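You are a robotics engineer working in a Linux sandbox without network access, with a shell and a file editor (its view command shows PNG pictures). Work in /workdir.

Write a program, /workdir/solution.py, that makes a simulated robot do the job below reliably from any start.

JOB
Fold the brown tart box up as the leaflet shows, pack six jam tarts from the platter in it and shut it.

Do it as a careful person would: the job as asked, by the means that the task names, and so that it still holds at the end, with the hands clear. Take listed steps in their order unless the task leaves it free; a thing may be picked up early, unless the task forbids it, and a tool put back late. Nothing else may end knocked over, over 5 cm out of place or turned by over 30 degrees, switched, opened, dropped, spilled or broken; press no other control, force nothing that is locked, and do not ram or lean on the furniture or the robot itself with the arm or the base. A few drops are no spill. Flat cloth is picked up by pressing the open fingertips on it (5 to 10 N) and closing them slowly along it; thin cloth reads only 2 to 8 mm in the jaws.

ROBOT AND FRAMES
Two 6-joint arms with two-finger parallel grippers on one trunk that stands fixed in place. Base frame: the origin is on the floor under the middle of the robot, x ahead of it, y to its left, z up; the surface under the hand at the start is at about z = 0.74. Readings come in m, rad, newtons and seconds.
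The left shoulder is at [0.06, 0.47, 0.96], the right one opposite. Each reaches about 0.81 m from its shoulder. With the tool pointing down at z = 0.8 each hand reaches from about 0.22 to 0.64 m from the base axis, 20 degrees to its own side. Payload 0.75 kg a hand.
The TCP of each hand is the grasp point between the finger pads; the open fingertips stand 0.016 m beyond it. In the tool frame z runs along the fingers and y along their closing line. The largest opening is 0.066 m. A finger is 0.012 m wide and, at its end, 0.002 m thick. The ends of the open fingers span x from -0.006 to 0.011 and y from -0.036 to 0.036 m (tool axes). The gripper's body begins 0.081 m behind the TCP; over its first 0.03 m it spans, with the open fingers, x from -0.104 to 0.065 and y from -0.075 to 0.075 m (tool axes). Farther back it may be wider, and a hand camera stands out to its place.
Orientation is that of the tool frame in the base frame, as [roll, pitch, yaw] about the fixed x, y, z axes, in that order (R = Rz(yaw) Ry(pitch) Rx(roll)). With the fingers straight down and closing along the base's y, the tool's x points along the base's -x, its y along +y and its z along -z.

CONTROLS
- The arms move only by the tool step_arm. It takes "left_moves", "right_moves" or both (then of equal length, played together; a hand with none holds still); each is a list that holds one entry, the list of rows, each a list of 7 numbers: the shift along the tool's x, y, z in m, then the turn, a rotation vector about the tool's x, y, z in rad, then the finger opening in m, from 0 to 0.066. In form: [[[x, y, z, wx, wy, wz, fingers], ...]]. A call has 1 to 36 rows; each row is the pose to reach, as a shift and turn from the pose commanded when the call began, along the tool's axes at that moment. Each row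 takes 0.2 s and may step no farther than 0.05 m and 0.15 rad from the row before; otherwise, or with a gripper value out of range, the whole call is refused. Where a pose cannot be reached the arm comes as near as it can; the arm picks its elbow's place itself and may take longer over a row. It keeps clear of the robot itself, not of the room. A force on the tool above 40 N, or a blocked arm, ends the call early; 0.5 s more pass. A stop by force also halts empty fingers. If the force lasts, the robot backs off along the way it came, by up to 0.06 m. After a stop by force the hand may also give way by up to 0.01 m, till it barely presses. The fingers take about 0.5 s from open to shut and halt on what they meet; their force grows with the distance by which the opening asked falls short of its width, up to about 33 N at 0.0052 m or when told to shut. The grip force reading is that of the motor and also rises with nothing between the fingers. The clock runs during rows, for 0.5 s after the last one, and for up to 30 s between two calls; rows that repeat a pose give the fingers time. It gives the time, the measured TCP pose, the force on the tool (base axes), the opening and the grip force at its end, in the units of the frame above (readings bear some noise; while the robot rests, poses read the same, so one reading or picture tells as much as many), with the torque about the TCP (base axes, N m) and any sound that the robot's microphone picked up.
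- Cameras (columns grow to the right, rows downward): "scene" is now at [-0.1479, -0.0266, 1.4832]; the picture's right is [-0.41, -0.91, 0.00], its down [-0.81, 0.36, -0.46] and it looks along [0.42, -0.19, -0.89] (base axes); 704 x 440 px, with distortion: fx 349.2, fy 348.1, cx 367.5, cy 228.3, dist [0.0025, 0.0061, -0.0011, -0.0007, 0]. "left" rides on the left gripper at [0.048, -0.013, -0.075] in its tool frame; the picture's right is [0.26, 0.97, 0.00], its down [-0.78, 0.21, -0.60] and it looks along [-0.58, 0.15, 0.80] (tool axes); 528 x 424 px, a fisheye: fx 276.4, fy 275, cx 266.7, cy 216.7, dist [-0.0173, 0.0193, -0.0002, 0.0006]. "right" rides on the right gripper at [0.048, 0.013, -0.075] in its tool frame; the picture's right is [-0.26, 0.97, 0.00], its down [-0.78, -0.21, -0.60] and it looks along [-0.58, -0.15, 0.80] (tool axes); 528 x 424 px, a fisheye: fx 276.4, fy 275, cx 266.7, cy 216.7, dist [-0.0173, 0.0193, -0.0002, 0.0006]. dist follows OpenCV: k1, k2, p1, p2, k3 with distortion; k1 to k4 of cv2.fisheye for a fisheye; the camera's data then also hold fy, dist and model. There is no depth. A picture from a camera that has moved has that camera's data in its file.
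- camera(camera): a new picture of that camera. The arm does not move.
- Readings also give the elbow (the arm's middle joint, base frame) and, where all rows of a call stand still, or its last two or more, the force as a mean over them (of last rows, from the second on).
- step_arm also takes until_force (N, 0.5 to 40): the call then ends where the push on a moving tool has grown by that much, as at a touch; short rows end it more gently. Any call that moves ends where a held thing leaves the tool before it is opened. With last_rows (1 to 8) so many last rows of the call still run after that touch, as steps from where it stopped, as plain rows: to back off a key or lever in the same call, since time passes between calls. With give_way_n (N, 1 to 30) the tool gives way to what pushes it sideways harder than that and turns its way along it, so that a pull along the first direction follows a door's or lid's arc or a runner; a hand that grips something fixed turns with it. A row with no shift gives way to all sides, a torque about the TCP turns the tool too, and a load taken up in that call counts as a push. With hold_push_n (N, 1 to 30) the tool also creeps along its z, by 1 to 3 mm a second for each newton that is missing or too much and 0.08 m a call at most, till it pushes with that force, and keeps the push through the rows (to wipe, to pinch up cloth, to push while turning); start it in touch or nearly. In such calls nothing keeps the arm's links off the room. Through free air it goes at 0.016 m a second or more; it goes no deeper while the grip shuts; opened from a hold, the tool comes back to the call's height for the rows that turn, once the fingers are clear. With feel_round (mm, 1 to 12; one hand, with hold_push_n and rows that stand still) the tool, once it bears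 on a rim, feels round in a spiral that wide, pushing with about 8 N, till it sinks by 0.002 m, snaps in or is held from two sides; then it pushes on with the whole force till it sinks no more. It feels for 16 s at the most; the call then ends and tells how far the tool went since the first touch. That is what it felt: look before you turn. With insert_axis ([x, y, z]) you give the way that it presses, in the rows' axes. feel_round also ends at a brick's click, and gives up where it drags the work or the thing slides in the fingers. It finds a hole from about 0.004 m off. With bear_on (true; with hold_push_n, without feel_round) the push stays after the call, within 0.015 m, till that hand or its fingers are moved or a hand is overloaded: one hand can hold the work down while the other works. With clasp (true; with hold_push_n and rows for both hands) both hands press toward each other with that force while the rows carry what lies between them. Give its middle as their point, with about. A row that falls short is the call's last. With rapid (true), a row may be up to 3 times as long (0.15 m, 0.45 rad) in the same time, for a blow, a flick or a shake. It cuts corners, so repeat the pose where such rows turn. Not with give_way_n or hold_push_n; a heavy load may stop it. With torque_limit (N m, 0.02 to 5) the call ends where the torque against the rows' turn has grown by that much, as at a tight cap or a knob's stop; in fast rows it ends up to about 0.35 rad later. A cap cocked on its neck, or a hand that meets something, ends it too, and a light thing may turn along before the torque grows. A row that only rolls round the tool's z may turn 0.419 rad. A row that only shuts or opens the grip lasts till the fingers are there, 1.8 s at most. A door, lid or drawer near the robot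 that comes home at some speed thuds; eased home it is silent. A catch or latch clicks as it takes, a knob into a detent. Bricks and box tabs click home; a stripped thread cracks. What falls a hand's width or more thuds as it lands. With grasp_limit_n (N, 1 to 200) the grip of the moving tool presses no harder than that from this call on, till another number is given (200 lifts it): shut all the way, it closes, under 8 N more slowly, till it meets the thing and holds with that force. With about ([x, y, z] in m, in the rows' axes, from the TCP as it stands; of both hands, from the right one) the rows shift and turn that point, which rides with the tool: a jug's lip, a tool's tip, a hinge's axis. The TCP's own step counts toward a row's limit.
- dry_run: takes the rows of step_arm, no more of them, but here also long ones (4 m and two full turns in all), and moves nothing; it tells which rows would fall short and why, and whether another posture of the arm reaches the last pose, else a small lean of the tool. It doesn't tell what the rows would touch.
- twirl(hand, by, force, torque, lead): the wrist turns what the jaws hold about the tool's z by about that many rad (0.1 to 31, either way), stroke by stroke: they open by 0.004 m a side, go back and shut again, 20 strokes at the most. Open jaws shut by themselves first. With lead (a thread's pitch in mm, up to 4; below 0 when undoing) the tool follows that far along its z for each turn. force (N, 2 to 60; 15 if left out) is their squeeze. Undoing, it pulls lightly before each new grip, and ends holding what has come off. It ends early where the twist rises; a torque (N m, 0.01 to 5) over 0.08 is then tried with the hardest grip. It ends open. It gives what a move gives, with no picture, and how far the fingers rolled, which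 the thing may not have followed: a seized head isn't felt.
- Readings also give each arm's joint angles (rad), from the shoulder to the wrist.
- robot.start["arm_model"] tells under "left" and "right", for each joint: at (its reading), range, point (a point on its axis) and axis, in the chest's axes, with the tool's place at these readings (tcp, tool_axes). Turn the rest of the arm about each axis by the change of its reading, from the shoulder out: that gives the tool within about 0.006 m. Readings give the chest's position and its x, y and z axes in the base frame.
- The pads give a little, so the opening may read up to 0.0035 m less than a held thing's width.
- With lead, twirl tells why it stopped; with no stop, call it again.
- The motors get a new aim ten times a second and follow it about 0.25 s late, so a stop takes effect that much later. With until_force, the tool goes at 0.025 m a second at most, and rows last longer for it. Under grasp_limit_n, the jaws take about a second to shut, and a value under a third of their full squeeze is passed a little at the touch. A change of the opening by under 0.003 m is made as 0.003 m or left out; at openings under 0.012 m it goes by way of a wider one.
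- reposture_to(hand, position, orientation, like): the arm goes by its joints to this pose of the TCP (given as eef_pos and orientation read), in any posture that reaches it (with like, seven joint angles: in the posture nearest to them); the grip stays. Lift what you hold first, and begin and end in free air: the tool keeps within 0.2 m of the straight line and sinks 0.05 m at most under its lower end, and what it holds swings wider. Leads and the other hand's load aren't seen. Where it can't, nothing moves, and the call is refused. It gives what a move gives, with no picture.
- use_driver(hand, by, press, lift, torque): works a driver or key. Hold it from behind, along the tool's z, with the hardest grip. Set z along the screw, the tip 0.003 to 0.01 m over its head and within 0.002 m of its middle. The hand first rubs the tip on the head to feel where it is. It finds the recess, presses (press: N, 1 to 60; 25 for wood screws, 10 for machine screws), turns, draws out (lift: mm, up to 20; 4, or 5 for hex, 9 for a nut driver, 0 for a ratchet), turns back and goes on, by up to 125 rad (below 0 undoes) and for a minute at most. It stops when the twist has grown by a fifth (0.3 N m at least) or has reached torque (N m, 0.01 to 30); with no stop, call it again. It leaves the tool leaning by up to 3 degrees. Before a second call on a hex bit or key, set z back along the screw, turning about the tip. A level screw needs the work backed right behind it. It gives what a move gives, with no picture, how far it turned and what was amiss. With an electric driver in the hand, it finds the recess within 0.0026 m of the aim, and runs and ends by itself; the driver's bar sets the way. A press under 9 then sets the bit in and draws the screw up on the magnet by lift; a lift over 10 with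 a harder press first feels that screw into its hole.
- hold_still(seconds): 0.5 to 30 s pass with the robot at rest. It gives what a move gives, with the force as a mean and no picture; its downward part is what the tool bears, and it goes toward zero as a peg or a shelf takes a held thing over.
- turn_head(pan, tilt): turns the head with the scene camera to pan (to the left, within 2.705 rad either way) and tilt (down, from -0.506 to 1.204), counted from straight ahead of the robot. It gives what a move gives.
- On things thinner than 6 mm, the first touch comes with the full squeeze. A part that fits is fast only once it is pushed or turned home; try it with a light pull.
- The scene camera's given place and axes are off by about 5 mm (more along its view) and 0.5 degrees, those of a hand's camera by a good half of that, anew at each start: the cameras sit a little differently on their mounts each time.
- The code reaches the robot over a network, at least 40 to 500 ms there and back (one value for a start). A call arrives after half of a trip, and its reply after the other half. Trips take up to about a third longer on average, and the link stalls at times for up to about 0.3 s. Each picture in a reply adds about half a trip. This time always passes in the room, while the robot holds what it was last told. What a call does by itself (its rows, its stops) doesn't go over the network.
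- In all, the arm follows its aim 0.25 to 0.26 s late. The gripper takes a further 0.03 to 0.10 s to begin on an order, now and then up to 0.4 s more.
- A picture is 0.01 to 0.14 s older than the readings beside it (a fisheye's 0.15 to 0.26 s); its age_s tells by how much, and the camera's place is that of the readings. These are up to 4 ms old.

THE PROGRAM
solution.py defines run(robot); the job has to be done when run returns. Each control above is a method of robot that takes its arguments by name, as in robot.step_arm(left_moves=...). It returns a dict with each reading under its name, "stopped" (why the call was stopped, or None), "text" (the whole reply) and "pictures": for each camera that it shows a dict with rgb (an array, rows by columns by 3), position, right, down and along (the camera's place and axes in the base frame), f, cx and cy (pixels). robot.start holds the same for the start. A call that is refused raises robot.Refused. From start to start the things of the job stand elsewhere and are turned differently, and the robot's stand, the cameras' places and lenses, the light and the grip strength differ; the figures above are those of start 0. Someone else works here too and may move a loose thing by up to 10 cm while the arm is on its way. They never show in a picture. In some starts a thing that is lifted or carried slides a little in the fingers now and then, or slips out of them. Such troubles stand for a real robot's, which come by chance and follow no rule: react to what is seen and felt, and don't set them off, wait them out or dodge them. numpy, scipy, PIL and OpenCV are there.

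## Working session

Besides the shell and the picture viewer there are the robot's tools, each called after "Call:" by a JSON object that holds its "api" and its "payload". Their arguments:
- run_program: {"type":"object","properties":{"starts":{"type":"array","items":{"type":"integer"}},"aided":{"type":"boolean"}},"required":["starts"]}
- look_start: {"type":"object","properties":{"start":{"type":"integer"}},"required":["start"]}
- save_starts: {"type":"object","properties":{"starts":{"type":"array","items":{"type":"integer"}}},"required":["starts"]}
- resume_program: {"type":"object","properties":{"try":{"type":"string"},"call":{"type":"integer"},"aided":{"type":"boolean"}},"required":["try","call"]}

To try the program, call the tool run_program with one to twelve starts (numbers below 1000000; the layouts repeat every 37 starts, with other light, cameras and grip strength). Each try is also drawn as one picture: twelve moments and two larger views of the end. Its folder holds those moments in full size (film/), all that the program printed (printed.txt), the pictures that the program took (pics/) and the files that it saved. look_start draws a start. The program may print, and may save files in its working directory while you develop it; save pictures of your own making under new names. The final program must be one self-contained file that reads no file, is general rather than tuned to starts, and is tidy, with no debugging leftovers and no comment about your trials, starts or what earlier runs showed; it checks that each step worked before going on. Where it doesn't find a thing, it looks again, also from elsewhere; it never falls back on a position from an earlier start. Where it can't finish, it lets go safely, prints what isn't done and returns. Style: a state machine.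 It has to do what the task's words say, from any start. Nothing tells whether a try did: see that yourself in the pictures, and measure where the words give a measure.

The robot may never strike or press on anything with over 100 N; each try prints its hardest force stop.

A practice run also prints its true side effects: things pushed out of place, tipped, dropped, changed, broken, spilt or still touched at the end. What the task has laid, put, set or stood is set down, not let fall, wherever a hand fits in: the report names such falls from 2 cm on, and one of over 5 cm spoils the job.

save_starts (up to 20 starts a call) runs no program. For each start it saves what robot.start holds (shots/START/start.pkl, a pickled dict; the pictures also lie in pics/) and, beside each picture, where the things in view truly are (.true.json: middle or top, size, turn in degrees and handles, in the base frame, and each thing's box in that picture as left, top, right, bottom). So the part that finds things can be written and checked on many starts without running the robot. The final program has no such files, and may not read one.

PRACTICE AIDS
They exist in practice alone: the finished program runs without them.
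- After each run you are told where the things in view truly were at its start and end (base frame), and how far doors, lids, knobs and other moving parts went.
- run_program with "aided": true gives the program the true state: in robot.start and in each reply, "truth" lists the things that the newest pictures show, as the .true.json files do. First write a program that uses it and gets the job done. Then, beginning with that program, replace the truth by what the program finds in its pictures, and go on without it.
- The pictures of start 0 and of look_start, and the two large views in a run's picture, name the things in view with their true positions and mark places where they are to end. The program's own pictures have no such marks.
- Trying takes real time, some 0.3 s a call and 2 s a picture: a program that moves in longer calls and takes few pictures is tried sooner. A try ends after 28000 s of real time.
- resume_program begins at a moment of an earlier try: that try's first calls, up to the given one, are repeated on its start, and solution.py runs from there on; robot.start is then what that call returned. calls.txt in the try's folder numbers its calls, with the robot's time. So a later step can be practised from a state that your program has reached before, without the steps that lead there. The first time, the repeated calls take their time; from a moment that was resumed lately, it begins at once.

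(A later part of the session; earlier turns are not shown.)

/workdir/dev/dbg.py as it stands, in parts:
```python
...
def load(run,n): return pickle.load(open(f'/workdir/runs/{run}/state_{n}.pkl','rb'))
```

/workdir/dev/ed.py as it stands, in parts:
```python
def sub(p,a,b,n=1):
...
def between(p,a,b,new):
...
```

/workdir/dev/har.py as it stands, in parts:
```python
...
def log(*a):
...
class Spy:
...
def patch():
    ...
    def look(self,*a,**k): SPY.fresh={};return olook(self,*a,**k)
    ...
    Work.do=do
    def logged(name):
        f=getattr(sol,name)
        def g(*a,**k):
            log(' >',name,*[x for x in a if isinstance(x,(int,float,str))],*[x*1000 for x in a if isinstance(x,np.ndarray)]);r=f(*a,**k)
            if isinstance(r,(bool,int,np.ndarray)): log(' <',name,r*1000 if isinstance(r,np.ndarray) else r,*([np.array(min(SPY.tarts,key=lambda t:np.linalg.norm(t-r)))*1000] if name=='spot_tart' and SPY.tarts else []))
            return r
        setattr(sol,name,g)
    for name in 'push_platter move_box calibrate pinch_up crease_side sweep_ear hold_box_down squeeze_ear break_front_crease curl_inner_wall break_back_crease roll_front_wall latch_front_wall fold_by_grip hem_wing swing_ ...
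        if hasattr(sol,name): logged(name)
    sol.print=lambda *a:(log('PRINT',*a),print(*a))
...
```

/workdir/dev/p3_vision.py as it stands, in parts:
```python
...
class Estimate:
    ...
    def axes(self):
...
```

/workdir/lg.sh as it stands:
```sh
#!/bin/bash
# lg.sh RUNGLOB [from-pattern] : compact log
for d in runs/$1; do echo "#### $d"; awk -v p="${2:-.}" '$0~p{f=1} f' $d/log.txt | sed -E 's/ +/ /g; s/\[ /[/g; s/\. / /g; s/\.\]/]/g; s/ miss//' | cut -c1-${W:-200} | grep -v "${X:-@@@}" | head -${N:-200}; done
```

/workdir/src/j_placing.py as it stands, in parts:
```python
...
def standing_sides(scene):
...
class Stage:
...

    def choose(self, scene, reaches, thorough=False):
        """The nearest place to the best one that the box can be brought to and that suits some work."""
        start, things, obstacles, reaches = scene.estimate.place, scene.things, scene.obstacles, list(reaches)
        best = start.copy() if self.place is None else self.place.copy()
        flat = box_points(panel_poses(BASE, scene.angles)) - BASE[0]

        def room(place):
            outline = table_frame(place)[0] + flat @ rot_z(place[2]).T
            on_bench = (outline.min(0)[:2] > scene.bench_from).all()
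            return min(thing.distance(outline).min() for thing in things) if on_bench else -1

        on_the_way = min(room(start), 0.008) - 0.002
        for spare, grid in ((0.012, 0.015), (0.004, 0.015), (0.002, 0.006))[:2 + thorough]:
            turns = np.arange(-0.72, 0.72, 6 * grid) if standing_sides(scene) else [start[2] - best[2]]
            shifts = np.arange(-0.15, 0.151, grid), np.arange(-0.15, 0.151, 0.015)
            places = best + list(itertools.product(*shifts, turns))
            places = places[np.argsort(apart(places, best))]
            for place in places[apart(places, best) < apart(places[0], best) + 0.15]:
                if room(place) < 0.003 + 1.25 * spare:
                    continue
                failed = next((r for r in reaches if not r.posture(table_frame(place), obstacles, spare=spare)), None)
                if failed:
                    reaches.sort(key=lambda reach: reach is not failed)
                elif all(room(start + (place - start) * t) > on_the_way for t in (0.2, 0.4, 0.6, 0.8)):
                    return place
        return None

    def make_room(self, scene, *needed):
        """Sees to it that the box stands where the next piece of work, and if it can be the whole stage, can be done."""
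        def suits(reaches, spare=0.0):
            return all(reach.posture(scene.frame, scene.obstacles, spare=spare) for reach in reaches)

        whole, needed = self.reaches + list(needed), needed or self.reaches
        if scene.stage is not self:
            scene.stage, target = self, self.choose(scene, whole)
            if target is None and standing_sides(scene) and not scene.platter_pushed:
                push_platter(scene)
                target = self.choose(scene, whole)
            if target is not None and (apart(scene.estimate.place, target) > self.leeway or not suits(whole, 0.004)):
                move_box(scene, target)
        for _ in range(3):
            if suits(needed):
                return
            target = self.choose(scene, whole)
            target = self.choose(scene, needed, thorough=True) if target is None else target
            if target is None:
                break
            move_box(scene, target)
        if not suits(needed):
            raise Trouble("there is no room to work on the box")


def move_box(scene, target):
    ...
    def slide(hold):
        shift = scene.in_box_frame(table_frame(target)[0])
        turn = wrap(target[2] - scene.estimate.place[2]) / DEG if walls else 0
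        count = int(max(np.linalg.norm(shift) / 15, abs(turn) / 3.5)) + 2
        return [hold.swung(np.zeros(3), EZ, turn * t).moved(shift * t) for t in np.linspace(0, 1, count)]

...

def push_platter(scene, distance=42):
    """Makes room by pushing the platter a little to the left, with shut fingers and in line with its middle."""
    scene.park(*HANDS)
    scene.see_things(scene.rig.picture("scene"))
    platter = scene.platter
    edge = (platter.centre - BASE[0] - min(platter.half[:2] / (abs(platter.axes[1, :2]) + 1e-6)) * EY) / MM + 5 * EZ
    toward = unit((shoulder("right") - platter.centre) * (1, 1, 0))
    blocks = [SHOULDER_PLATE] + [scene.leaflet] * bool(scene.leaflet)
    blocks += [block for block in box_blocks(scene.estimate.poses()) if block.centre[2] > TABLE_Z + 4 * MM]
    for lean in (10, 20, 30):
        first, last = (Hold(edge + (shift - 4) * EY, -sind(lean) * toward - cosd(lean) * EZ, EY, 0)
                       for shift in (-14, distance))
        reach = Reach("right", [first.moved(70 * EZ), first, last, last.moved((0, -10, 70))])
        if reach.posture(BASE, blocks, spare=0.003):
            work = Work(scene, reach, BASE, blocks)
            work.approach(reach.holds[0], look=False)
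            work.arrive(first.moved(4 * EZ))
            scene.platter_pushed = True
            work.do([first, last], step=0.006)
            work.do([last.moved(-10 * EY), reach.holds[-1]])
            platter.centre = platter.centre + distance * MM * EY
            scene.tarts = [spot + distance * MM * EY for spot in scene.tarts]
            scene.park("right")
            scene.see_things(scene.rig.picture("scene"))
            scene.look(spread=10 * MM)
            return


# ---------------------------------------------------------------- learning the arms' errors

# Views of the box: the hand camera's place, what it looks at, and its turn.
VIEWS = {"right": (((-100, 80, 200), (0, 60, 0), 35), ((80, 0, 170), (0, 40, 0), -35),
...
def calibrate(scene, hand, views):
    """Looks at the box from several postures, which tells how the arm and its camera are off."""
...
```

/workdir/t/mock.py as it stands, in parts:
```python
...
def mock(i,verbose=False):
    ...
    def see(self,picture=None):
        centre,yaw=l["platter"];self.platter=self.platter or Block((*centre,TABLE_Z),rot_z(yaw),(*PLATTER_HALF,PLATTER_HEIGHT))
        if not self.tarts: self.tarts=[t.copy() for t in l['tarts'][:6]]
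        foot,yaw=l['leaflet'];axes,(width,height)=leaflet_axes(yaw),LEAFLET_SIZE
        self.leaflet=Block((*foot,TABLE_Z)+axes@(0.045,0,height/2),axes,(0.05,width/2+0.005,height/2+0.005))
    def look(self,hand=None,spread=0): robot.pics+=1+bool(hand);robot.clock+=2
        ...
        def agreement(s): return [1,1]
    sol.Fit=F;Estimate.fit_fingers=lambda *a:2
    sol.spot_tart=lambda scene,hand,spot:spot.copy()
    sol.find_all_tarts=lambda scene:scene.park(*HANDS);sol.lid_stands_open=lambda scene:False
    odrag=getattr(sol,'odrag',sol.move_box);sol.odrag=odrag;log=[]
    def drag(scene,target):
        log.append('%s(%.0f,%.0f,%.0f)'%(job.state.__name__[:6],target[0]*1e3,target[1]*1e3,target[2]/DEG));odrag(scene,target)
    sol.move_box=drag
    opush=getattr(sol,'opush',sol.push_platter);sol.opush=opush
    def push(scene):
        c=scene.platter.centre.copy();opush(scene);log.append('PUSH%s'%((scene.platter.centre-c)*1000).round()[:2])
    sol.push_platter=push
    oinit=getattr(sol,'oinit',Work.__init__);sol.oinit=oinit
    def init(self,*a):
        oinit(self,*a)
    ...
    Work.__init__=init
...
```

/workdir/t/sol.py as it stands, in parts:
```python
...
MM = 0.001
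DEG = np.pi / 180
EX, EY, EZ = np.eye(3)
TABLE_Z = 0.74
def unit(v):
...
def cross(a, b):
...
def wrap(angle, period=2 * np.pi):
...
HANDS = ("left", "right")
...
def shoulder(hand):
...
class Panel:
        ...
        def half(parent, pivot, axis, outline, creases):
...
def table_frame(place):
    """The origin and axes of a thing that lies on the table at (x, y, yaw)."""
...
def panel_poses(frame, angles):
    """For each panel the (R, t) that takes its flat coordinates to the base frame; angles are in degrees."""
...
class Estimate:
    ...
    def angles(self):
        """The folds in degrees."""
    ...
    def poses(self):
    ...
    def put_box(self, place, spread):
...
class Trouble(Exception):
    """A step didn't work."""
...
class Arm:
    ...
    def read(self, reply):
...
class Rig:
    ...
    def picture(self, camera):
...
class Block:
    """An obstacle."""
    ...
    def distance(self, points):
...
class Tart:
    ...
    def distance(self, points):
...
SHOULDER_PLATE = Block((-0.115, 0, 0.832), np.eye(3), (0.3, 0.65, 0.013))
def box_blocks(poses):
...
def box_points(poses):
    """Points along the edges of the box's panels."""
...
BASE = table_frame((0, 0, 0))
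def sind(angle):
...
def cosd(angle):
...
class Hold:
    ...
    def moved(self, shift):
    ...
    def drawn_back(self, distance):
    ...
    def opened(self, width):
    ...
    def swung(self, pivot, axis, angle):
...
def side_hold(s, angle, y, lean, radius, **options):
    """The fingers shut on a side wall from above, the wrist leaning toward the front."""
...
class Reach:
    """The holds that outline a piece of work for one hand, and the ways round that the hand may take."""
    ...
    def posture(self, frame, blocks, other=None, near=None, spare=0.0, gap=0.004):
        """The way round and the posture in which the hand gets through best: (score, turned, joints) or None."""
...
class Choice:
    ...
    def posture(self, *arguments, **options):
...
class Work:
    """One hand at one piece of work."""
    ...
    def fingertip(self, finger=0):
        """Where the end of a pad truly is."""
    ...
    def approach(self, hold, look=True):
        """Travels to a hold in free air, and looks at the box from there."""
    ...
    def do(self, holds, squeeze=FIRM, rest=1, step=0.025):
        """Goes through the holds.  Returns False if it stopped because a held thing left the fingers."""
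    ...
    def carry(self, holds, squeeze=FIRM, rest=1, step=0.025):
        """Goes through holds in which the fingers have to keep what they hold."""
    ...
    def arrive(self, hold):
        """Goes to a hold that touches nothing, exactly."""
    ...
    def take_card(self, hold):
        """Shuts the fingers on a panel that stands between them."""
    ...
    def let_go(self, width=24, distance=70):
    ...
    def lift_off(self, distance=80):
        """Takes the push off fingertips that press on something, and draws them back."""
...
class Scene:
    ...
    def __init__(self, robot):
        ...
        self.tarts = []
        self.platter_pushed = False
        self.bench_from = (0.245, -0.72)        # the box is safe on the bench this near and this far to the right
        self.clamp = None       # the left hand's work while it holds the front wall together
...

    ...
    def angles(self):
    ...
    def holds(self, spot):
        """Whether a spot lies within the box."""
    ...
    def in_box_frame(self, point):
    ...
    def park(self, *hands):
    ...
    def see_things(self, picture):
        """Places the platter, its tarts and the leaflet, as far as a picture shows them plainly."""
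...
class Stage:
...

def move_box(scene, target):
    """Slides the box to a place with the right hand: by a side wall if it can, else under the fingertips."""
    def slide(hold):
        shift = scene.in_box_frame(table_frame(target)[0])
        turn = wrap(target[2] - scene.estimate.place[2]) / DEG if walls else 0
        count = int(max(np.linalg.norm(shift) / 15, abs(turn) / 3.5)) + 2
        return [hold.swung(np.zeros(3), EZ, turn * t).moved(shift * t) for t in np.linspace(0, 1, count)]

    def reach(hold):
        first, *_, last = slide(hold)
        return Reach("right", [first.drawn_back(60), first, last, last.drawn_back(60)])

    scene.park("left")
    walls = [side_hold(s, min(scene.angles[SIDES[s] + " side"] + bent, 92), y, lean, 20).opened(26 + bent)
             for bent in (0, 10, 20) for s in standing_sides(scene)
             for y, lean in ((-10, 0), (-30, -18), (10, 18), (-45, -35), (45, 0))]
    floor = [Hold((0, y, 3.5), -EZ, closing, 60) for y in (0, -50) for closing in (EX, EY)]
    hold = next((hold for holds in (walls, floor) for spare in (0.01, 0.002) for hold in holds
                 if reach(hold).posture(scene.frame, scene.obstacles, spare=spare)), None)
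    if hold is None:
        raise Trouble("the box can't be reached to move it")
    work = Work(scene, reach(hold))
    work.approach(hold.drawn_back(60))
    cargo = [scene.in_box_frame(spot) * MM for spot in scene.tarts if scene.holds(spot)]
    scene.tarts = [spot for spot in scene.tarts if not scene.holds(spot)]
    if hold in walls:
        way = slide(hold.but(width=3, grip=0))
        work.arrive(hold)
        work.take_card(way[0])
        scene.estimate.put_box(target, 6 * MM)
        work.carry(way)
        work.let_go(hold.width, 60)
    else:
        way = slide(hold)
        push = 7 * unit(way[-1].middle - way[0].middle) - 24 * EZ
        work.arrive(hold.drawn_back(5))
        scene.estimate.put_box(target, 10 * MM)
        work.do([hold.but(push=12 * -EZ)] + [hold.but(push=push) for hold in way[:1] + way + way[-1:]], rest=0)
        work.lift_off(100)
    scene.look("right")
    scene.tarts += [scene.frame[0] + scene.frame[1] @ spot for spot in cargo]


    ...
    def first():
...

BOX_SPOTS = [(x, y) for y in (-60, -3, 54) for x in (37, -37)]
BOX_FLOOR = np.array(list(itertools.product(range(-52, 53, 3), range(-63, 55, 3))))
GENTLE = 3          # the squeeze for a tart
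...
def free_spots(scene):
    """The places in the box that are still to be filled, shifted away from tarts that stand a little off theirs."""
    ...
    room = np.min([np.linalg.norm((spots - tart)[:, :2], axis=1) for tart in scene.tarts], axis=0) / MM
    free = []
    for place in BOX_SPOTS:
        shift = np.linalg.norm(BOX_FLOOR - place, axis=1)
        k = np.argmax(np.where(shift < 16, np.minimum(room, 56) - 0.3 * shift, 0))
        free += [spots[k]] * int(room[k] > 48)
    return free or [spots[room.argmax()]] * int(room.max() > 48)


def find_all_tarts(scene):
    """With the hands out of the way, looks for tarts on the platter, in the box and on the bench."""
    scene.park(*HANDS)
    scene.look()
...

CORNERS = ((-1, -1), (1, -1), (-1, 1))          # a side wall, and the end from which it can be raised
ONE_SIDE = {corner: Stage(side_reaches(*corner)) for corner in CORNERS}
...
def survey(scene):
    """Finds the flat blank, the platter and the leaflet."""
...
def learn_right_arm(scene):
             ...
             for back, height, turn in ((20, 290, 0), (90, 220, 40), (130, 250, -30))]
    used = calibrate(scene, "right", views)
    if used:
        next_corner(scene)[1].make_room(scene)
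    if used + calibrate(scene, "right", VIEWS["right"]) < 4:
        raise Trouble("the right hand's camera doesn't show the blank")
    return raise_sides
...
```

```bash
cd /workdir; for s in 9 14 27 30; do echo "### $s"; grep -A14 "> break_front_crease\|> push_platter" runs/143_start$s/log.txt | sed -E 's/ +/ /g; s/\[ /[/g; s/\. / /g; s/\.\]/]/g; s/ miss//' | cut -c1-170 | awk '/==/{p=0} /> break_front|> push_pl/{p=1} p'; done; grep -h "> " runs/143_start27/log.txt | grep -v spot_tart | awk '{print $4}' | uniq -c | tr '\n' ' '; echo; grep "> spot_tart" runs/143_start27/log.txt | awk 'NR%3!=2' | sed -E 's/ +/ /g' | cut -d' ' -f6- | paste - -
```

```text
### 9
 319 459.2 > break_front_crease
 322 463.0 fit sr [100 98] at [422.1 -274.5 -3.8] err [-0.9 0.5 0.2] fs71/70 ffe63/63 fbe86 ns72/72 nfe61/63 nbe86/87
 323 465.2 do r break_front_crease 1892 [-1 -1.3 -0 ] w 28.9/28 sq 0 F [-2 -3 1]
 328 471.0 do r take_card 1347 [0.4 -0.5 -0.7] w 1.7/0 sq 33 F [-2 -2 1]
 329 476.8 do r break_front_crease 1896 [2 1.6 1.4] w 1.9/0 sq 33 F [2 3 -2]
 330 479.0 do r let_go 1354 [0.2 0.6 0.5] w 27.7/28 sq 0 F [2 2 -2]
 332 479.0 fit sr [99 98] at [426.8 -260.9 -3 ] err [-1.2 1.1 0 ] fro24/25 fs71/65* ffe63/63 fbe86 ns72/72 nfe61/63 nbe86/87
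### 14
 299 460.2 > break_front_crease
 303 468.3 fit sr [100 86] at [425.7 -274.5 -3.4] err [-0.3 1.5 0.6] fs71/71 ffe60/60 fbe87 ns69/68 nfe63/64 nbe88/89
 304 470.8 do r break_front_crease 1892 [-5.2 -0.3 -2.3] w 27.8/28 sq 0 F [-1 -2 1]
 307 474.8 do r take_card 1347 [2.2 0.1 0.9] w 1.8/0 sq 33 F [-1 -2 3]
 308 480.8 do r break_front_crease 1896 [-2.4 2.1 1.1] w 1.8/0 sq 33 F [1 4 -0]
 309 483.1 do r let_go 1354 [-2.7 1.2 -0.7] w 27.8/28 sq 0 F [2 2 -2]
 311 483.1 fit sr [99 86] at [427 -260.6 -2.5] err [0 1.4 0.5] fro24/25 fs71/65* ffe60/60 fbe87 ns68/69 nfe63/64 nbe88/89
### 27
 250 411.9 > break_front_crease
 254 421.6 fit sr [94 64] at [425.9 -273.8 -2.9] err [-1.1 -0.8 0.1] fs69 ffe64/64 fbe85 ns69/67 nfe61/63 nbe86/88
 255 423.9 do r break_front_crease 1892 [-1.5 -1.5 -0.9] w 28.8/28 sq 0 F [-2 -2 1]
 258 428.1 do r take_card 1347 [2.2 -0.1 0.7] w 1.8/0 sq 33 F [1 1 5]
 259 434.2 do r break_front_crease 1896 [-0.9 1.1 1 ] w 1.8/0 sq 33 F [2 3 -2]
 260 436.6 do r let_go 1354 [-1.8 0.2 -0.3] w 27.8/28 sq 0 F [2 2 -2]
 262 436.6 fit sr [94 79] at [425.6 -261.5 -2.6] err [-1.4 -0.5 -0.6] fro26/27 fs69 ffe64/64 fbe85 ns67/67 nfe61/64 nbe86/88
### 30
 242 430.8 > break_front_crease
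 245 435.9 fit sr [100 85] at [425.8 -275.1 -3.6] err [5.8 5.9 0.4] fs70 ffe63/62 fbe87 ns69/67 nfe64/64 nbe85/90*
 246 438.9 do r break_front_crease 1892 [-0.1 -0.7 -0.3] w 28.8/28 sq 0 F [-1 -2 1]
 247 440.9 do r take_card 1347 [1.3 -0.2 0.3] w 1.8/0 sq 33 F [-1 -2 2]
 248 446.9 do r break_front_crease 1896 [1.2 1.2 2.1] w 2.1/0 sq 33 F [2 2 0]
 249 449.4 do r let_go 1354 [-0.3 0.1 -0.7] w 28.0/28 sq 0 F [2 3 -2]
 251 449.4 fit sr [100 83] at [433.6 -256 -0.4] err [5.6 6 0.6] fro17/16 fs70 ffe62/62 fbe87 ns67/67 nfe64/50* nbe85/90*
 260 469.3 > push_platter
 264 483.4 do r push_platter 1639 [-3.8 1.6 -2.2] w 0.0/0 sq 25 F [-0 -1 2]
 269 491.5 do r push_platter 1641 [0.7 -2.4 0.8] w 0.0/0 sq 26 F [-6 -8 2]
 270 493.4 do r push_platter 1642 [1.8 -0.2 -0.1] w 0.0/0 sq 26 F [1 0 -2]
 273 498.4 fit s [97] at [433.5 -264 0.3] err [6.5 7 0.3] fro13 inn60 fs70 ffe62 fbe87/87 ns67/67 nfe64 nbe86/90
 273 498.4 > move_box [425 -190 -174.5]
 276 506.0 fit sr [96 90] at [434.3 -265.8 0.4] err [7.3 5.2 0.4] fro14/15 inn60/57 fs70 ffe63 fbe87/87 ns67/67 nfe64/58* nbe86/90
 277 509.1 do r move_box 1607 [-0.3 -0.5 -0.9] w 25.4/26 sq 0 F [-2 -1 2]
 279 512.8 do r take_card 1347 [0.9 1 0.7] w 1.8/0 sq 34 F [-1 -0 0]
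 280 515.2 do r move_box 1610 [-0.3 -0.5 0.1] w 1.8/0 sq 33 F [-1 -3 2]
 281 517.9 do r let_go 1354 [0.1 1 0.2] w 25.8/26 sq 0 F [1 2 -2]
 283 517.9 fit sr [98 95] at [425.3 -191.9 -10.1] err [6.3 4.1 0.9] fro14/14 inn59/57 fs70 ffe63 fbe87/87 ns67/67 nfe64/58* nbe86/90
 283 517.9 > break_back_crease
 286 522.6 fit sr [97 89] at [424 -191 -10.1] err [5 5 0.9] fro14/14 inn59/57 fs70 ffe63/62 fbe87 ns67/67 nfe64/58* nbe86/90
 287 525.5 do r break_back_crease 1957 [0.4 -0.5 0.8] w 22.7/24 sq 0 F [-0 1 2]
      2 calibrate       3 pinch_up       1 crease_side       1 move_box       4 pinch_up       1 crease_side       4 sweep_ear       1 calibrate       1 hold_box_down       1 squeeze_ear       1 hold_box_down       1 squeeze_ear       1 move_box       1 break_front_crease       1 curl_inner_wall       1 move_box       1 break_back_crease       1 roll_front_wall       1 latch_front_wall       1 move_box       1 hold_box_down       1 fold_by_grip       1 hold_box_down       1 fold_by_grip       1 hold_box_down       1 fold_by_grip       1 hold_box_down       1 hem_wing       1 hold_box_down       1 hem_wing       1 hold_box_down       1 fold_by_grip      11 move_tart       1 hold_box_down       1 swing_lid_over       1 tuck_flap       1 press_lid_home 
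right [322.3 129.7 750. ]	right [ 435.9 -218.2 743. ]
left [407.5 118.9 750. ]	left [ 363.6 -102.5 743. ]
right [ 370.4 -112.1 743. ]	right [ 360.9 -216.4 743. ]
left [415.2 211.1 750. ]	left [ 363.6 -102.5 743. ]
right [ 368. -106.3 743. ]	right [ 437.4 -155.3 743. ]
left [420.6 293.7 750. ]	left [ 363.6 -102.5 743. ]
right [ 368.8 -103.5 743. ]	right [ 362.3 -159.5 743. ]
left [328.8 215.1 750. ]	left [ 363.6 -102.5 743. ]
right [ 367.1 -107.4 743. ]	right [ 417.6 -103.8 743. ]
left [338.7 305.9 750. ]	left [309.8 117.8 750. ]
right [312.1 116.1 750. ]	right [ 357.6 -102.1 743. ]
```

```bash
cd /workdir; ls runs/143_start27/ck | tail -14; cat > t/a.py <<'E'
from common import *
import sol
for pat in ('0562','0577','0584'):
    n,job=pickle.load(open(glob.glob('/workdir/runs/143_start27/ck/%s*'%pat)[0],'rb'));sc=job.scene
    print([sc.in_box_frame(t)[:2].round() for t in sc.tarts]);print([sc.in_box_frame(t)[:2].round() for t in free_spots(sc)])
E
cd t; python a.py; grep -n "TART_" ../src/d_things.py | head -3; grep "spot_tart" ../runs/143_start27/log.txt | sed -E 's/ +/ /g' | awk 'NR%6==5||NR%6==0' | cut -d' ' -f4- | paste - -
```

```text
0487_894.9_place_tart.pkl
0502_923.4_place_tart.pkl
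0517_951.2_place_tart.pkl
0532_980.9_place_tart.pkl
0547_1009.1_place_tart.pkl
0562_1038.0_place_tart.pkl
0577_1065.6_place_tart.pkl
0581_1073.3_count_tarts.pkl
0584_1077.8_place_tart.pkl
0598_1103.5_place_tart.pkl
0613_1133.3_count_tarts.pkl
0613_1133.3_place_tart.pkl
0616_1137.4_shut_lid.pkl
0657_1216.4_check_lid.pkl
[array([-72., 462.]), array([ 36., -54.]), array([-38., -59.]), array([34.,  7.]), array([-37.,   1.]), array([-33.,  49.])]
[array([17., 54.])]
[array([-72., 462.]), array([ 36., -54.]), array([-38., -59.]), array([34.,  7.]), array([-37.,   1.]), array([13., 57.])]
[array([-40.,  54.])]
[array([-73., 461.]), array([-37.,  -4.]), array([-38., -58.]), array([12., 58.]), array([33.,  8.]), array([ 36., -52.])]
[array([-43.,  54.])]
5:PLATTER_HEIGHT, TART_HEIGHT, TART_RADIUS = 0.010, 0.021, 0.025
34:    plan = Plan(low, high, 0.001 if picture.fisheye else 0.002, base + TART_HEIGHT)
37:    ticks = np.arange(-int(TART_RADIUS / plan.step), int(TART_RADIUS / plan.step) + 1) * plan.step
> spot_tart right [ 435.9 -218.2 743. ]	< spot_tart [ 434. -211.9 743. ] [ 436. -211. 754.]
> spot_tart left [ 363.6 -102.5 743. ]	< spot_tart [ 370.4 -112.1 743. ] [ 371. -113. 754.]
> spot_tart right [ 360.9 -216.4 743. ]	< spot_tart [ 360.1 -215.5 743. ] [ 362. -215. 754.]
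> spot_tart left [ 363.6 -102.5 743. ]	< spot_tart [ 368. -106.3 743. ] [ 368. -108. 754.]
> spot_tart right [ 437.4 -155.3 743. ]	< spot_tart [ 433. -150.8 743. ] [ 435. -150. 754.]
> spot_tart left [ 363.6 -102.5 743. ]	< spot_tart [ 368.8 -103.5 743. ] [ 369. -105. 754.]
> spot_tart right [ 362.3 -159.5 743. ]	< spot_tart [ 362.5 -155.3 743. ] [ 364. -155. 754.]
> spot_tart left [ 363.6 -102.5 743. ]	< spot_tart [ 367.1 -107.4 743. ] [ 367. -108. 754.]
> spot_tart right [ 417.6 -103.8 743. ]	< spot_tart [ 413.4 -100.6 743. ] [ 415. -100. 754.]
> spot_tart left [309.8 117.8 750. ]	< spot_tart [312.1 116.1 750. ] [314. 114. 761.]
> spot_tart right [ 357.6 -102.1 743. ]	< spot_tart [357.1 -98.4 743. ] [359. -98. 754.]
```

```bash
cd /workdir; python - <<'E'
import json,glob
for f in sorted(glob.glob('shots/0/pics/*scene*.true.json')+glob.glob('shots/33/pics/*scene*.true.json')):
    d=json.load(open(f)); d=d if isinstance(d,list) else d.get('things',d)
    print(f,[ (t['name'],t.get('size')) for t in d][:4], len(d), set(t['name'] for t in d))
E
cat > dev/x20.py <<'E'
import har
from sol import *
def go(job):
    scene=job.scene;survey(scene);L=scene.leaflet;rig=scene.rig;arm=rig.arms['right']
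    har.log('leaflet',L.centre*1000,L.axes)
    face=L.centre+L.axes@(-0.045,0.08,-0.06)
    hold=Hold((face-BASE[0])/MM,unit((1,0,-0.9)),EY,0)
    reach=Reach('right',[hold.moved(-60*EX),hold.moved(-20*EX)])
    work=Work(scene,reach,BASE,[SHOULDER_PLATE]);work.approach(reach.holds[0],look=False);work.arrive(hold.moved(-25*EX))
    for d in range(-15,36,10):
        work.do([hold.moved(d*EX)],step=0.004);har.log('d',d,work.fingertip())
        if arm.force[0]<-6: break
    rig.picture('scene');work.do([hold.moved(-60*EX)]);scene.park('right');scene.see_things(rig.picture('scene'));har.log('leaflet',scene.leaflet.centre*1000)
    job.state=None
E
python mk.py "" "import x20;x20.go(job)"
```

```text
shots/0/pics/000_scene.true.json [('brown tart box', [0.193, 0.203, 0.003]), ('jam tart', [0.05, 0.05, 0.021]), ('brown tart box inside', [0.166, 0.166]), ('jam tart', [0.05, 0.05, 0.021])] 16 {'brown tart box right front ear', 'brown tart box right side', 'platter', 'brown tart box left front ear', 'brown tart box left side', 'brown tart box wall top', 'brown tart box inner wall', 'brown tart box inside', 'jam tart', 'brown tart box front wall', 'brown tart box'}
shots/33/pics/000_scene.true.json [('brown tart box', [0.193, 0.203, 0.003]), ('jam tart', [0.05, 0.05, 0.021]), ('brown tart box inside', [0.166, 0.166]), ('jam tart', [0.05, 0.05, 0.021])] 16 {'brown tart box right front ear', 'brown tart box right side', 'platter', 'brown tart box left front ear', 'brown tart box left side', 'brown tart box wall top', 'brown tart box inner wall', 'brown tart box inside', 'jam tart', 'brown tart box front wall', 'brown tart box'}
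/workdir/dev/v/008
```

Call:
{"api": "run_program", "payload": {"starts": [33], "aided": true}}

```text
start 33: the program ran to its end; ended at 45 s after 23 calls; force stops 0; side effects: none; picture: runs/144_start33/film.png
truly, at the start (base frame, m): brown tart box middle [0.311, -0.258, 0.741], turned 159.0 degrees; jam tart middle [0.477, 0.076, 0.761], turned 75.0 degrees; brown tart box inside top [0.31, -0.26, 0.743], turned 159.0 degrees; jam tart middle [0.356, 0.089, 0.761], turned 45.0 degrees; jam tart middle [0.42, 0.148, 0.761], turned 61.0 degrees; jam tart middle [0.295, 0.16, 0.761], turned 121.0 degrees; jam tart middle [0.411, 0.026, 0.761], turned 87.0 degrees; jam tart middle [0.364, 0.214, 0.761], turned 85.0 degrees; platter middle [0.387, 0.119, 0.745], turned 40.0 degrees; brown tart box front wall middle [0.354, -0.142, 0.741], turned to -0.0 degrees (shut 90.0, open 0.0); brown tart box wall top middle [0.363, -0.119, 0.741], turned to 0.0 degrees (shut 90.0, open 0.0); brown tart box inner wall middle [0.371, -0.096, 0.741], turned to 0.0 degrees (shut 90.0, open 0.0); brown tart box right front ear middle [0.244, -0.099, 0.741], turned to 0.0 degrees (shut 90.0, open 0.0); brown tart box right side middle [0.2, -0.217, 0.741], turned to 0.0 degrees (shut 90.0, open 0.0); brown tart box left front ear middle [0.465, -0.182, 0.741], turned to 0.0 degrees (shut 90.0, open 0.0); brown tart box left side middle [0.421, -0.299, 0.741], turned to 0.0 degrees (shut 90.0, open 0.0)
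truly, at the end (base frame, m): brown tart box middle [0.311, -0.258, 0.741], turned 159.0 degrees; jam tart middle [0.477, 0.076, 0.761], turned 75.0 degrees; brown tart box inside top [0.31, -0.26, 0.743], turned 159.0 degrees; jam tart middle [0.356, 0.089, 0.761], turned 45.0 degrees; jam tart middle [0.42, 0.148, 0.761], turned 61.0 degrees; jam tart middle [0.295, 0.16, 0.761], turned 121.0 degrees; jam tart middle [0.411, 0.026, 0.761], turned 87.0 degrees; jam tart middle [0.364, 0.214, 0.761], turned 85.0 degrees; brown tart box left lid wing middle [0.327, -0.525, 0.741], turned to 0.0 degrees (shut 90.0, open 0.0); brown tart box lid middle [0.226, -0.484, 0.741], turned to 0.0 degrees (shut 90.0, open 0.0); brown tart box left back ear middle [0.378, -0.414, 0.741], turned to 0.0 degrees (shut 90.0, open 0.0); brown tart box back wall middle [0.268, -0.373, 0.741], turned to -0.0 degrees (shut 90.0, open 0.0); brown tart box lid flap middle [0.186, -0.59, 0.741], turned to 0.0 degrees (shut 90.0, open 0.0); brown tart box right back ear middle [0.157, -0.331, 0.741], turned to 0.0 degrees (shut 90.0, open 0.0); brown tart box left side middle [0.421, -0.299, 0.741], turned to 0.0 degrees (shut 90.0, open 0.0); leaflet middle [0.608, -0.397, 0.873], turned -99.0 degrees
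truly, parts that move: brown tart box front wall turns from 90 (shut) to 0 (open) degrees: -0 at the start, -0 to -0 on the way, -0 at the end; brown tart box wall top turns from 90 (shut) to 0 (open) degrees: 0 at the start, 0 to 0 on the way, 0 at the end; brown tart box inner wall turns from 90 (shut) to 0 (open) degrees: 0 at the start, 0 to 0 on the way, 0 at the end; brown tart box right front ear turns from 90 (shut) to 0 (open) degrees: 0 at the start, 0 to 0 on the way, 0 at the end; brown tart box right side turns from 90 (shut) to 0 (open) degrees: 0 at the start, 0 to 0 on the way, 0 at the end; brown tart box left front ear turns from 90 (shut) to 0 (open) degrees: 0 at the start, 0 to 0 on the way, 0 at the end; brown tart box left side turns from 90 (shut) to 0 (open) degrees: 0 at the start, 0 to 0 on the way, 0 at the end; brown tart box back wall turns from 90 (shut) to 0 (open) degrees: -0 at the start, -0 to -0 on the way, -0 at the end
```

```bash
cd /workdir; ./lg.sh "144_start33"
```

```text
#### runs/144_start33
 6 9.1 fit s [82] at [319.1 -260.5 -20.8] err [8.1 -2.5 0.2] 
 6 9.1 leaflet [578.9 -391.7 867.3] [[0.9 0.1 0.3]
 [-0.1 1 -0 ]
 [-0.3 0 1 ]]
 9 19.6 do r go 9 [-1.6 0.4 -1.7] w 0.0/0 sq 26 F [-3 -2 0]
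 13 24.9 do r go 11 [-0.5 -1.3 0.7] w 0.0/0 sq 26 F [-3 -1 2]
 13 24.9 d -15 [513.2 -305.6 84.8]
 14 26.5 do r go 11 [-0.2 -2.9 -1.2] w 0.0/0 sq 26 F [-3 -2 1]
 14 26.5 d -5 [523.4 -307.2 83 ]
 15 28.1 do r go 11 [-0.3 -1 1.4] w 0.0/0 sq 25 F [-4 -2 2]
 15 28.1 d 5 [533.3 -305.3 85.6]
 16 29.8 do r go 11 [-0.5 -0.3 1.6] w 0.0/0 sq 26 F [-4 -2 4]
 16 29.8 d 15 [543.2 -304.6 85.7]
 17 31.4 do r go 11 [-0.1 1.2 1.3] w 0.0/0 sq 26 F [-6 -2 4]
 17 31.4 d 25 [553.5 -303 85.4]
 18 33.0 do r go 11 [0.9 0.8 2.5] w 0.0/0 sq 26 F [-5 -2 3]
 18 33.0 d 35 [564.5 -303.5 86.7]
 20 35.4 do r go 13 [-0 1.2 1.4] w 0.0/0 sq 26 F [2 1 -2]
 23 43.9 leaflet [611.9 -395.7 867.3]
 23 43.9 END
```

```bash
cd /workdir; cat src/d_things.py; grep -n "def place_camera" -A14 src/e_estimate.py
```

```text
# ---------------------------------------------------------------- finding things

BENCH = ((-0.05, -1.0), (1.0, 0.75))
PLATTER_HALF = np.array([0.085, 0.135])
PLATTER_HEIGHT, TART_HEIGHT, TART_RADIUS = 0.010, 0.021, 0.025
LEAFLET_SIZE, LEAFLET_LEAN = (0.42, 0.297), 18 * DEG


def bench_palette(picture):
    """The table's and the card's chroma, from a view of the whole bench."""
    colours = picture.colours_at(Plan((0.2, -0.65), (0.65, 0.4), 0.006, TABLE_Z).points)
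    table = np.median(colours[colours[:, 0] < np.percentile(colours[:, 0], 25) + 0.08], axis=0)
    warmer = colours[(colours[:, 0] > table[0] + 0.15) & (colours[:, 1] < table[1] - 0.02)]
    return table, np.median(warmer, axis=0) if len(warmer) > 50 else table + [0.28, -0.09]


def find_blank(picture):
    """How well the flat blank is seen, its place and its turn."""
    plan = Plan(*BENCH, 0.004, TABLE_Z)
    evidence = plan.view(picture, (picture.card - picture.table) * picture.clear)
    return plan.match(evidence, [panel.outline for panel in PANELS.values()], np.arange(-180, 180, 3) * DEG)


def find_platter(picture):
    """How well the platter is seen, its place and its turn."""
    plan = Plan(*BENCH, 0.004, TABLE_Z + PLATTER_HEIGHT)
    wood = ramp(picture.warm, 0.5, 0.9) * np.maximum(1 - picture.card, ramp(picture.shade, -0.25, -0.5))
    evidence = plan.view(picture, (wood - picture.table) * picture.clear)
    return plan.match(evidence, [PLATTER_HALF * [[1, 1], [1, -1], [-1, -1], [-1, 1]]], np.arange(-90, 90, 3) * DEG)


def find_tarts(picture, low, high, base):
    """Places of the tarts that stand at a height within a region, the plainest first: jam in a ring of crust."""
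    plan = Plan(low, high, 0.001 if picture.fisheye else 0.002, base + TART_HEIGHT)
    clear = plan.view(picture, picture.clear)
    blue = np.clip(plan.view(picture, picture.blue), -0.7, 0.8)
    ticks = np.arange(-int(TART_RADIUS / plan.step), int(TART_RADIUS / plan.step) + 1) * plan.step
    radius, bearing = np.hypot(ticks, ticks[:, None]), np.arctan2(ticks, ticks[:, None])
    jam, crust = (radius > 0.010) & (radius < 0.017), (radius > 0.0195) & (radius < 0.024)

    def mean(layer, part):
        return cv2.filter2D(layer, -1, (part / part.sum()).astype(np.float32), borderType=cv2.BORDER_CONSTANT)

    sectors = [abs(wrap(bearing - k * np.pi / 4)) < np.pi / 6 for k in range(8)]
    contrast = np.sort([(mean(blue, jam & part) - mean(blue, crust & part)) * (mean(clear, (jam | crust) & part) > 0.9)
                        for part in sectors], axis=0)
    score = contrast[1:6].mean(0) * (mean(plan.view(picture, picture.warm), jam | crust) > 0.9)
    found = []
    while score.max() > 0.22 and len(found) < 12:
        spot = plan.points[np.unravel_index(score.argmax(), score.shape)]
        apart = np.linalg.norm(plan.points - spot, axis=-1)
        weight = np.maximum(score - 0.6 * score.max(), 0) * (apart < 0.008)
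        found.append((score.max(), np.r_[np.average(plan.points[..., :2], (0, 1), weight), base]))
        score[apart < 0.036] = 0
    return [spot for strength, spot in found if strength > 0.35 * found[0][0]]


def leaflet_axes(yaw):
    """Toward its back, along its foot and up its face."""
    return rot_z(yaw) @ rot_y(LEAFLET_LEAN)


def find_leaflet(picture):
    """How well the leaflet is seen, the middle of its foot and its turn."""
    paper = ramp(picture.blue, 0.1, 0.25) * ramp(picture.warm, 1.1, 0.85) * ramp(picture.shade, -0.6, -0.4)
    paper = morph(morph(paper, cv2.MORPH_OPEN, 3), cv2.MORPH_CLOSE, 13)
    evidence = ((2 * paper - 1) * picture.clear).astype(np.float32)
    (width, height), t = LEAFLET_SIZE, np.linspace(0.05, 0.95, 10)

    def frame(inset):
        left, right, bottom, top = inset - width / 2, width / 2 - inset, inset, height - inset
        return np.array([(0, left + (right - left) * s, z) for s in t for z in (bottom, top)]
                        + [(0, y, bottom + (top - bottom) * s) for s in t for y in (left, right)])

    best = (0, np.array([0.62, -0.2]), 0)
    for reach, turn, count, inset in ((0.5, 45, 41, 0.025), (0.04, 8, 11, 0.014), (0.012, 3, 9, 0.008)):
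        ticks = np.linspace(-reach, reach, count)
        feet = np.array([(*best[1] + (dx, dy), TABLE_Z) for dx in ticks[abs(ticks) < 0.3] for dy in ticks])
        options = []
        for yaw in best[2] + np.linspace(-turn, turn, min(count, 19)) * DEG:
            inner, outer = (read_map(evidence, picture.project(feet[:, None] + frame(d) @ leaflet_axes(yaw).T)).mean(1)
                            for d in (inset, -inset))
            k = (inner - outer).argmax()
            options.append(((inner[k] - outer[k]) / 2, feet[k, :2], yaw))
        best = max(options, key=lambda option: option[0])
    return best
42:    def place_camera(self, picture, jitter=np.zeros(6)):
43-        """Sets the picture's true pose; returns how its shift and turn follow the states."""
44-        follow = np.zeros((6, STATES))
45-        eye, axes = picture.mount
46-        if picture.camera == "scene":
47-            eye, axes = eye + self.x[SCENE][:3], rot(self.x[SCENE][3:]) @ axes
48-            follow[:, SCENE] = np.eye(6)
49-        else:
50-            hand = picture.camera
51-            tcp, tool, points, joint_axes = chain(hand, self.true_joints(hand, picture.joints))
52-            mount = self.x[MOUNT[hand]]
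53-            eye, axes = tcp + tool @ (eye + mount[:3]), tool @ rot(mount[3:]) @ axes
54-            jacobian = np.r_[cross(joint_axes, eye - points).T, joint_axes.T]
55-            follow[:, OFFSETS[hand]] = jacobian
56-            follow[:, FLEX[hand]] = (jacobian * gravity_torque(hand, picture.joints))[:, 1:3]
```

```bash
cd /workdir/dev; python - <<'E'
from ed import *
between('j','def push_platter(','\n\n# ---------------------------------------------------------------- learning', '''def platter_pushes(platter):
    """The way to push the platter, and holds for shut fingers on its edge, in line with its middle."""
    edge = platter.centre - BASE[0] - min(platter.half[:2] / (abs(platter.axes[1, :2]) + 1e-6)) * EY
    away = unit((platter.centre - shoulder("right")) * (1, 1, 0))
    return EY, [Hold(edge / MM + (0, -4, 5), sind(lean) * away - cosd(lean) * EZ, EY, 0) for lean in (10, 20, 30)]


def leaflet_pushes(leaflet):
    """The way to push the leaflet, and holds for shut fingers low on its face."""
    face, back = leaflet.centre - BASE[0] + leaflet.axes @ (-0.049, 0, -0.07), unit(leaflet.axes[:, 0] * (1, 1, 0))
    return back, [Hold(face / MM, sind(lean) * back - cosd(lean) * EZ, cross(EZ, back), 0) for lean in (48, 40, 32)]


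PUSHES = {"leaflet": leaflet_pushes, "platter": platter_pushes}
ASIDE = 40      # how far a thing is pushed to make room, which leaves it about in its place


def push_aside(scene, name):
    """Pushes the platter or the leaflet half of the way, sees how far it has gone, and pushes it the rest."""
    def stroke(depth):
        return [touch.moved(shift * way + rise * EZ) for shift, rise in ((-22, 70), (-22, 0), (depth, 0),
                                                                          (depth - 12, 0), (depth - 22, 70))]

    scene.park(*HANDS)
    scene.see_things(scene.rig.picture("scene"))
    start, (way, touches) = getattr(scene, name).centre, PUSHES[name](getattr(scene, name))
    blocks = [SHOULDER_PLATE] + [block for block in box_blocks(scene.estimate.poses()) if block.centre[2] > TABLE_Z + 4 * MM]
    blocks += [scene.leaflet] * bool(name == "platter" and scene.leaflet)
    scene.pushed.add(name)
    for touch in touches:
        reach = Reach("right", stroke(ASIDE + 10))
        if reach.posture(BASE, blocks, spare=0.003):
            break
    else:
        return
    depth = gone = 0
    for total in (ASIDE / 2, ASIDE):
        depth += total - gone
        above, before, *push, lifted = stroke(depth)
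        work = Work(scene, reach, BASE, blocks)
        work.approach(above, look=False)
        work.arrive(before)
        getattr(scene, name).centre = start + total * MM * way
        work.do(push, step=0.006)
        work.do([lifted])
        scene.park("right")
        scene.see_things(scene.rig.picture("scene"))
        gone = np.clip(np.linalg.norm(getattr(scene, name).centre - start) / MM, total - 14, ASIDE)
    scene.look(spread=10 * MM)
''')
sub('j','''            if target is None and standing_sides(scene) and not scene.platter_pushed:
                push_platter(scene)
                target = self.choose(scene, whole)
''','''            for name in PUSHES:
                if target is None and name not in scene.pushed and self.crowded_by(scene, getattr(scene, name)):
                    push_aside(scene, name)
                    target = self.choose(scene, whole)
''')
sub('j','''    def choose(self, scene, reaches, thorough=False):''','''    def crowded_by(self, scene, thing):
        frame = scene.frame if self.place is None else table_frame(self.place)
        return thing and thing.distance(box_points(panel_poses(frame, scene.angles))).min() < 0.06

    def choose(self, scene, reaches, thorough=False):''')
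sub('j',"turn = wrap(target[2] - scene.estimate.place[2]) / DEG if walls else 0","turn = wrap(target[2] - scene.estimate.place[2]) / DEG if hold.width < 60 else 0")
sub('i',"        self.platter_pushed = False\n","        self.pushed = set()     # the things that have been pushed aside\n")
sub('o','''CORNERS = ((-1, -1), (1, -1), (-1, 1))          # a side wall, and the end from which it can be raised''','''CORNERS = ((-1, -1), (1, -1), (-1, 1), (1, 1))          # a side wall, and the end from which it is raised''')
sub('n',"for y in (-60, -3, 54) for x","for y in (-64, -7, 54) for x")
sub('n',"range(-52, 53, 3), range(-63, 55, 3)","range(-46, 47, 3), range(-66, 55, 3)")
between('n','''    free = []
    for place in BOX_SPOTS:''','''

def find_all_tarts''','''    free = []
    for place in BOX_SPOTS:
        shift = np.linalg.norm(BOX_FLOOR - place, axis=1)
        score = np.where((shift < 16) & (room > 47), np.minimum(room, 56) - 0.3 * shift, 0)
        free += [spots[score.argmax()]] * int(score.max() > 0)
    return free or [spots[room.argmax()]] * int(room.max() > 47)
''')
sub('o','''    used = calibrate(scene, "right", views)
    if used:
''','''    used = calibrate(scene, "right", views)
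    if used:
        scene.park("right")
        scene.see_things(scene.rig.picture("scene"))
''')
E
cat ed.py; grep -n "floor = \|hold.width" ../src/j_placing.py; sed -i 's/push_platter move_box/push_aside move_box/' har.py
cd ../t; python - <<'E'
s=open('mock.py').read()
s=s.replace("""    opush=getattr(sol,'opush',sol.push_platter);sol.opush=opush
    def push(scene):
        c=scene.platter.centre.copy();opush(scene);log.append('PUSH%s'%((scene.platter.centre-c)*1000).round()[:2])
    sol.push_platter=push""","""    opush=getattr(sol,'opush',sol.push_aside);sol.opush=opush
    def push(scene,name):
        c=getattr(scene,name).centre.copy();opush(scene,name);d=getattr(scene,name).centre-c;log.append('PUSH%s%s'%(name[0],(d*1000).round()[:2]))
        if name=='platter': scene.tarts=[t+d for t in scene.tarts]
    sol.push_aside=push""")
s=s.replace("self.leaflet=Block(","self.leaflet=self.leaflet or Block(")
open('mock.py','w').write(s)
E
(python mock.py "[33,13]" > /tmp/m0.txt 2>&1 &); sleep 2; time python mock.py "[0,30,12]"; sleep 20; cat /tmp/m0.txt
```

```text
def sub(p,a,b,n=1):
    p='/workdir/src/'+[f for f in __import__('os').listdir('/workdir/src') if f.startswith(p)][0]
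    s=open(p).read();assert s.count(a)>=1,(p,a);open(p,'w').write(s.replace(a,b) if n==0 else s.replace(a,b,n))
def between(p,a,b,new):
    p='/workdir/src/'+[f for f in __import__('os').listdir('/workdir/src') if f.startswith(p)][0]
    s=open(p).read();i=s.index(a);j=s.index(b,i) if b else len(s);open(p,'w').write(s[:i]+new+s[j:])
80:        turn = wrap(target[2] - scene.estimate.place[2]) / DEG if hold.width < 60 else 0
92:    floor = [Hold((0, y, 3.5), -EZ, closing, 60) for y in (0, -50) for closing in (EX, EY)]
107:        work.let_go(hold.width, 60)
0 ok clock 1145 cpu 43 pics 168 tartmoves 9 learn_(290,-254,0) PUSHl[40.  1.] PUSHp[ 0. 40.] raise_(410,-240,-6) fold_e(380,-225,-1) break_(410,-275,-3) break_(395,-205,-20) fold_l(375,-155,-0)
30 ok clock 1028 cpu 16 pics 155 tartmoves 8 raise_(425,-255,-6) break_(425,-275,-3) PUSHp[ 0. 40.] break_(425,-190,-5) fold_l(405,-155,-0)
12 ok clock 1040 cpu 19 pics 158 tartmoves 9 raise_(395,-225,4) break_(425,-275,-3) break_(410,-205,-15) fold_l(390,-155,-0)
real	1m19.928s
user	1m18.730s
sys	0m0.096s
```

```bash
sleep 45; cat /tmp/m0.txt; cd /workdir/dev; python - <<'E'
from ed import *
between('j','def move_box(','def platter_pushes','''def move_box(scene, target):
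    """Slides the box to a place with the right hand: by a side wall if it can, else under the fingertips."""
    def slide(hold, turn):
        shift = scene.in_box_frame(table_frame(target)[0])
        count = int(max(np.linalg.norm(shift) / 15, abs(turn) / 3.5)) + 2
        return [hold.swung(np.zeros(3), EZ, turn * t).moved(shift * t) for t in np.linspace(0, 1, count)]

    def reach(hold, turn):
        first, *_, last = slide(hold, turn)
        return Reach("right", [first.drawn_back(60), first, last, last.drawn_back(60)])

    scene.park("left")
    turn = wrap(target[2] - scene.estimate.place[2]) / DEG
    walls = [(side_hold(s, min(scene.angles[SIDES[s] + " side"] + bent, 92), y, lean, 20).opened(26 + bent), turn)
             for bent in (0, 10, 20) for s in standing_sides(scene)
             for y, lean in ((-10, 0), (-30, -18), (10, 18), (-45, -35), (45, 0))]
    floor = [(Hold((0, y, 3.5), -EZ, closing, 60), 0) for y in (0, -50) for closing in (EX, EY)]
    option = next((option for options in (walls, floor) for spare in (0.01, 0.002) for option in options
                   if reach(*option).posture(scene.frame, scene.obstacles, spare=spare)), None)
    if option is None:
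        raise Trouble("the box can't be reached to move it")
    (hold, turn), work = option, Work(scene, reach(*option))
    work.approach(hold.drawn_back(60))
    cargo = [scene.in_box_frame(spot) * MM for spot in scene.tarts if scene.holds(spot)]
    scene.tarts = [spot for spot in scene.tarts if not scene.holds(spot)]
    if option in walls:
        way = slide(hold.but(width=3, grip=0), turn)
        work.arrive(hold)
        work.take_card(way[0])
        scene.estimate.put_box(target, 6 * MM)
        work.carry(way)
        work.let_go(hold.width, 60)
    else:
        way = slide(hold, turn)
        push = 7 * unit(way[-1].middle - way[0].middle) - 24 * EZ
        work.arrive(hold.drawn_back(5))
        scene.estimate.put_box((*target[:2], scene.estimate.place[2]), 10 * MM)
        work.do([hold.but(push=12 * -EZ)] + [hold.but(push=push) for hold in way[:1] + way + way[-1:]], rest=0)
        work.lift_off(100)
    scene.look("right")
    scene.tarts += [scene.frame[0] + scene.frame[1] @ spot for spot in cargo]


''')
E
```

```text
(no output)
```

```bash
sleep 30; cat /tmp/m0.txt; pgrep -af mock.py; cd /workdir/t; timeout 500 python mock.py "[33]"
```

```text
33 ok clock 1214 cpu 163 pics 174 tartmoves 9 PUSHl[40. -4.] PUSHp[ 0. 40.] raise_(410,-225,-11) fold_e(380,-210,-16) break_(350,-260,-3) break_(395,-175,-20) fold_l(405,-155,-0) fold_l(405,-155,-5) fold_l(375,-155,-5)
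13 ok clock 1064 cpu 15 pics 157 tartmoves 9 raise_(410,-255,-6) break_(425,-275,-3) PUSHp[ 0. 40.] break_(425,-190,-10) fold_l(405,-155,-0)
   survey 11 s robot, 0.0 s cpu
   learn_right_arm 34 s robot, 0.9 s cpu
   raise_sides 24 s robot, 0.1 s cpu
   raise_sides 20 s robot, 0.1 s cpu
   raise_sides 18 s robot, 0.1 s cpu
   raise_sides 18 s robot, 0.1 s cpu
   raise_sides 19 s robot, 0.1 s cpu
   raise_sides 100 s robot, 27.5 s cpu
   raise_sides 20 s robot, 0.1 s cpu
   raise_sides 18 s robot, 0.1 s cpu
   raise_sides 18 s robot, 0.1 s cpu
   raise_sides 19 s robot, 0.1 s cpu
   raise_sides 0 s robot, 0.0 s cpu
   fold_ears 20 s robot, 6.6 s cpu
   fold_ears 17 s robot, 0.1 s cpu
   fold_ears 32 s robot, 7.1 s cpu
   fold_ears 34 s robot, 7.0 s cpu
   fold_ears 0 s robot, 0.0 s cpu
   learn_left_arm 15 s robot, 0.1 s cpu
   square_back_ears 28 s robot, 0.1 s cpu
   square_back_ears 20 s robot, 0.1 s cpu
   square_back_ears 7 s robot, 0.0 s cpu
   break_creases 35 s robot, 1.0 s cpu
   break_creases 21 s robot, 0.2 s cpu
   break_creases 41 s robot, 0.6 s cpu
   break_creases 0 s robot, 0.0 s cpu
   close_front 53 s robot, 0.3 s cpu
   latch_front 24 s robot, 0.1 s cpu
   fold_lid 43 s robot, 23.0 s cpu
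   fold_lid 61 s robot, 36.8 s cpu
   fold_lid 64 s robot, 27.3 s cpu
   fold_lid 24 s robot, 0.1 s cpu
   fold_lid 22 s robot, 0.1 s cpu
   fold_lid 58 s robot, 25.6 s cpu
   fold_lid 0 s robot, 0.0 s cpu
   pack_tarts 2 s robot, 9.3 s cpu
   count_tarts 9 s robot, 0.1 s cpu
   place_tart 18 s robot, 0.4 s cpu
   place_tart 17 s robot, 0.4 s cpu
   place_tart 21 s robot, 0.5 s cpu
   place_tart 21 s robot, 0.3 s cpu
   place_tart 20 s robot, 0.5 s cpu
   place_tart 20 s robot, 0.3 s cpu
   place_tart 21 s robot, 0.4 s cpu
   place_tart 21 s robot, 0.2 s cpu
   place_tart 21 s robot, 0.2 s cpu
   place_tart 0 s robot, 0.0 s cpu
   count_tarts 5 s robot, 0.0 s cpu
   shut_lid 67 s robot, 0.4 s cpu
   check_lid 25 s robot, 0.1 s cpu
33 ok clock 1228 cpu 178 pics 178 tartmoves 9 PUSHl[40. -4.] PUSHp[ 0. 40.] raise_(410,-225,-11) fold_e(395,-210,-11) fold_e(380,-210,-16) break_(350,-260,-3) break_(395,-175,-20) fold_l(405,-155,-0) fold_l(405,-155,-5) fold_l(375,-155,-5)
```

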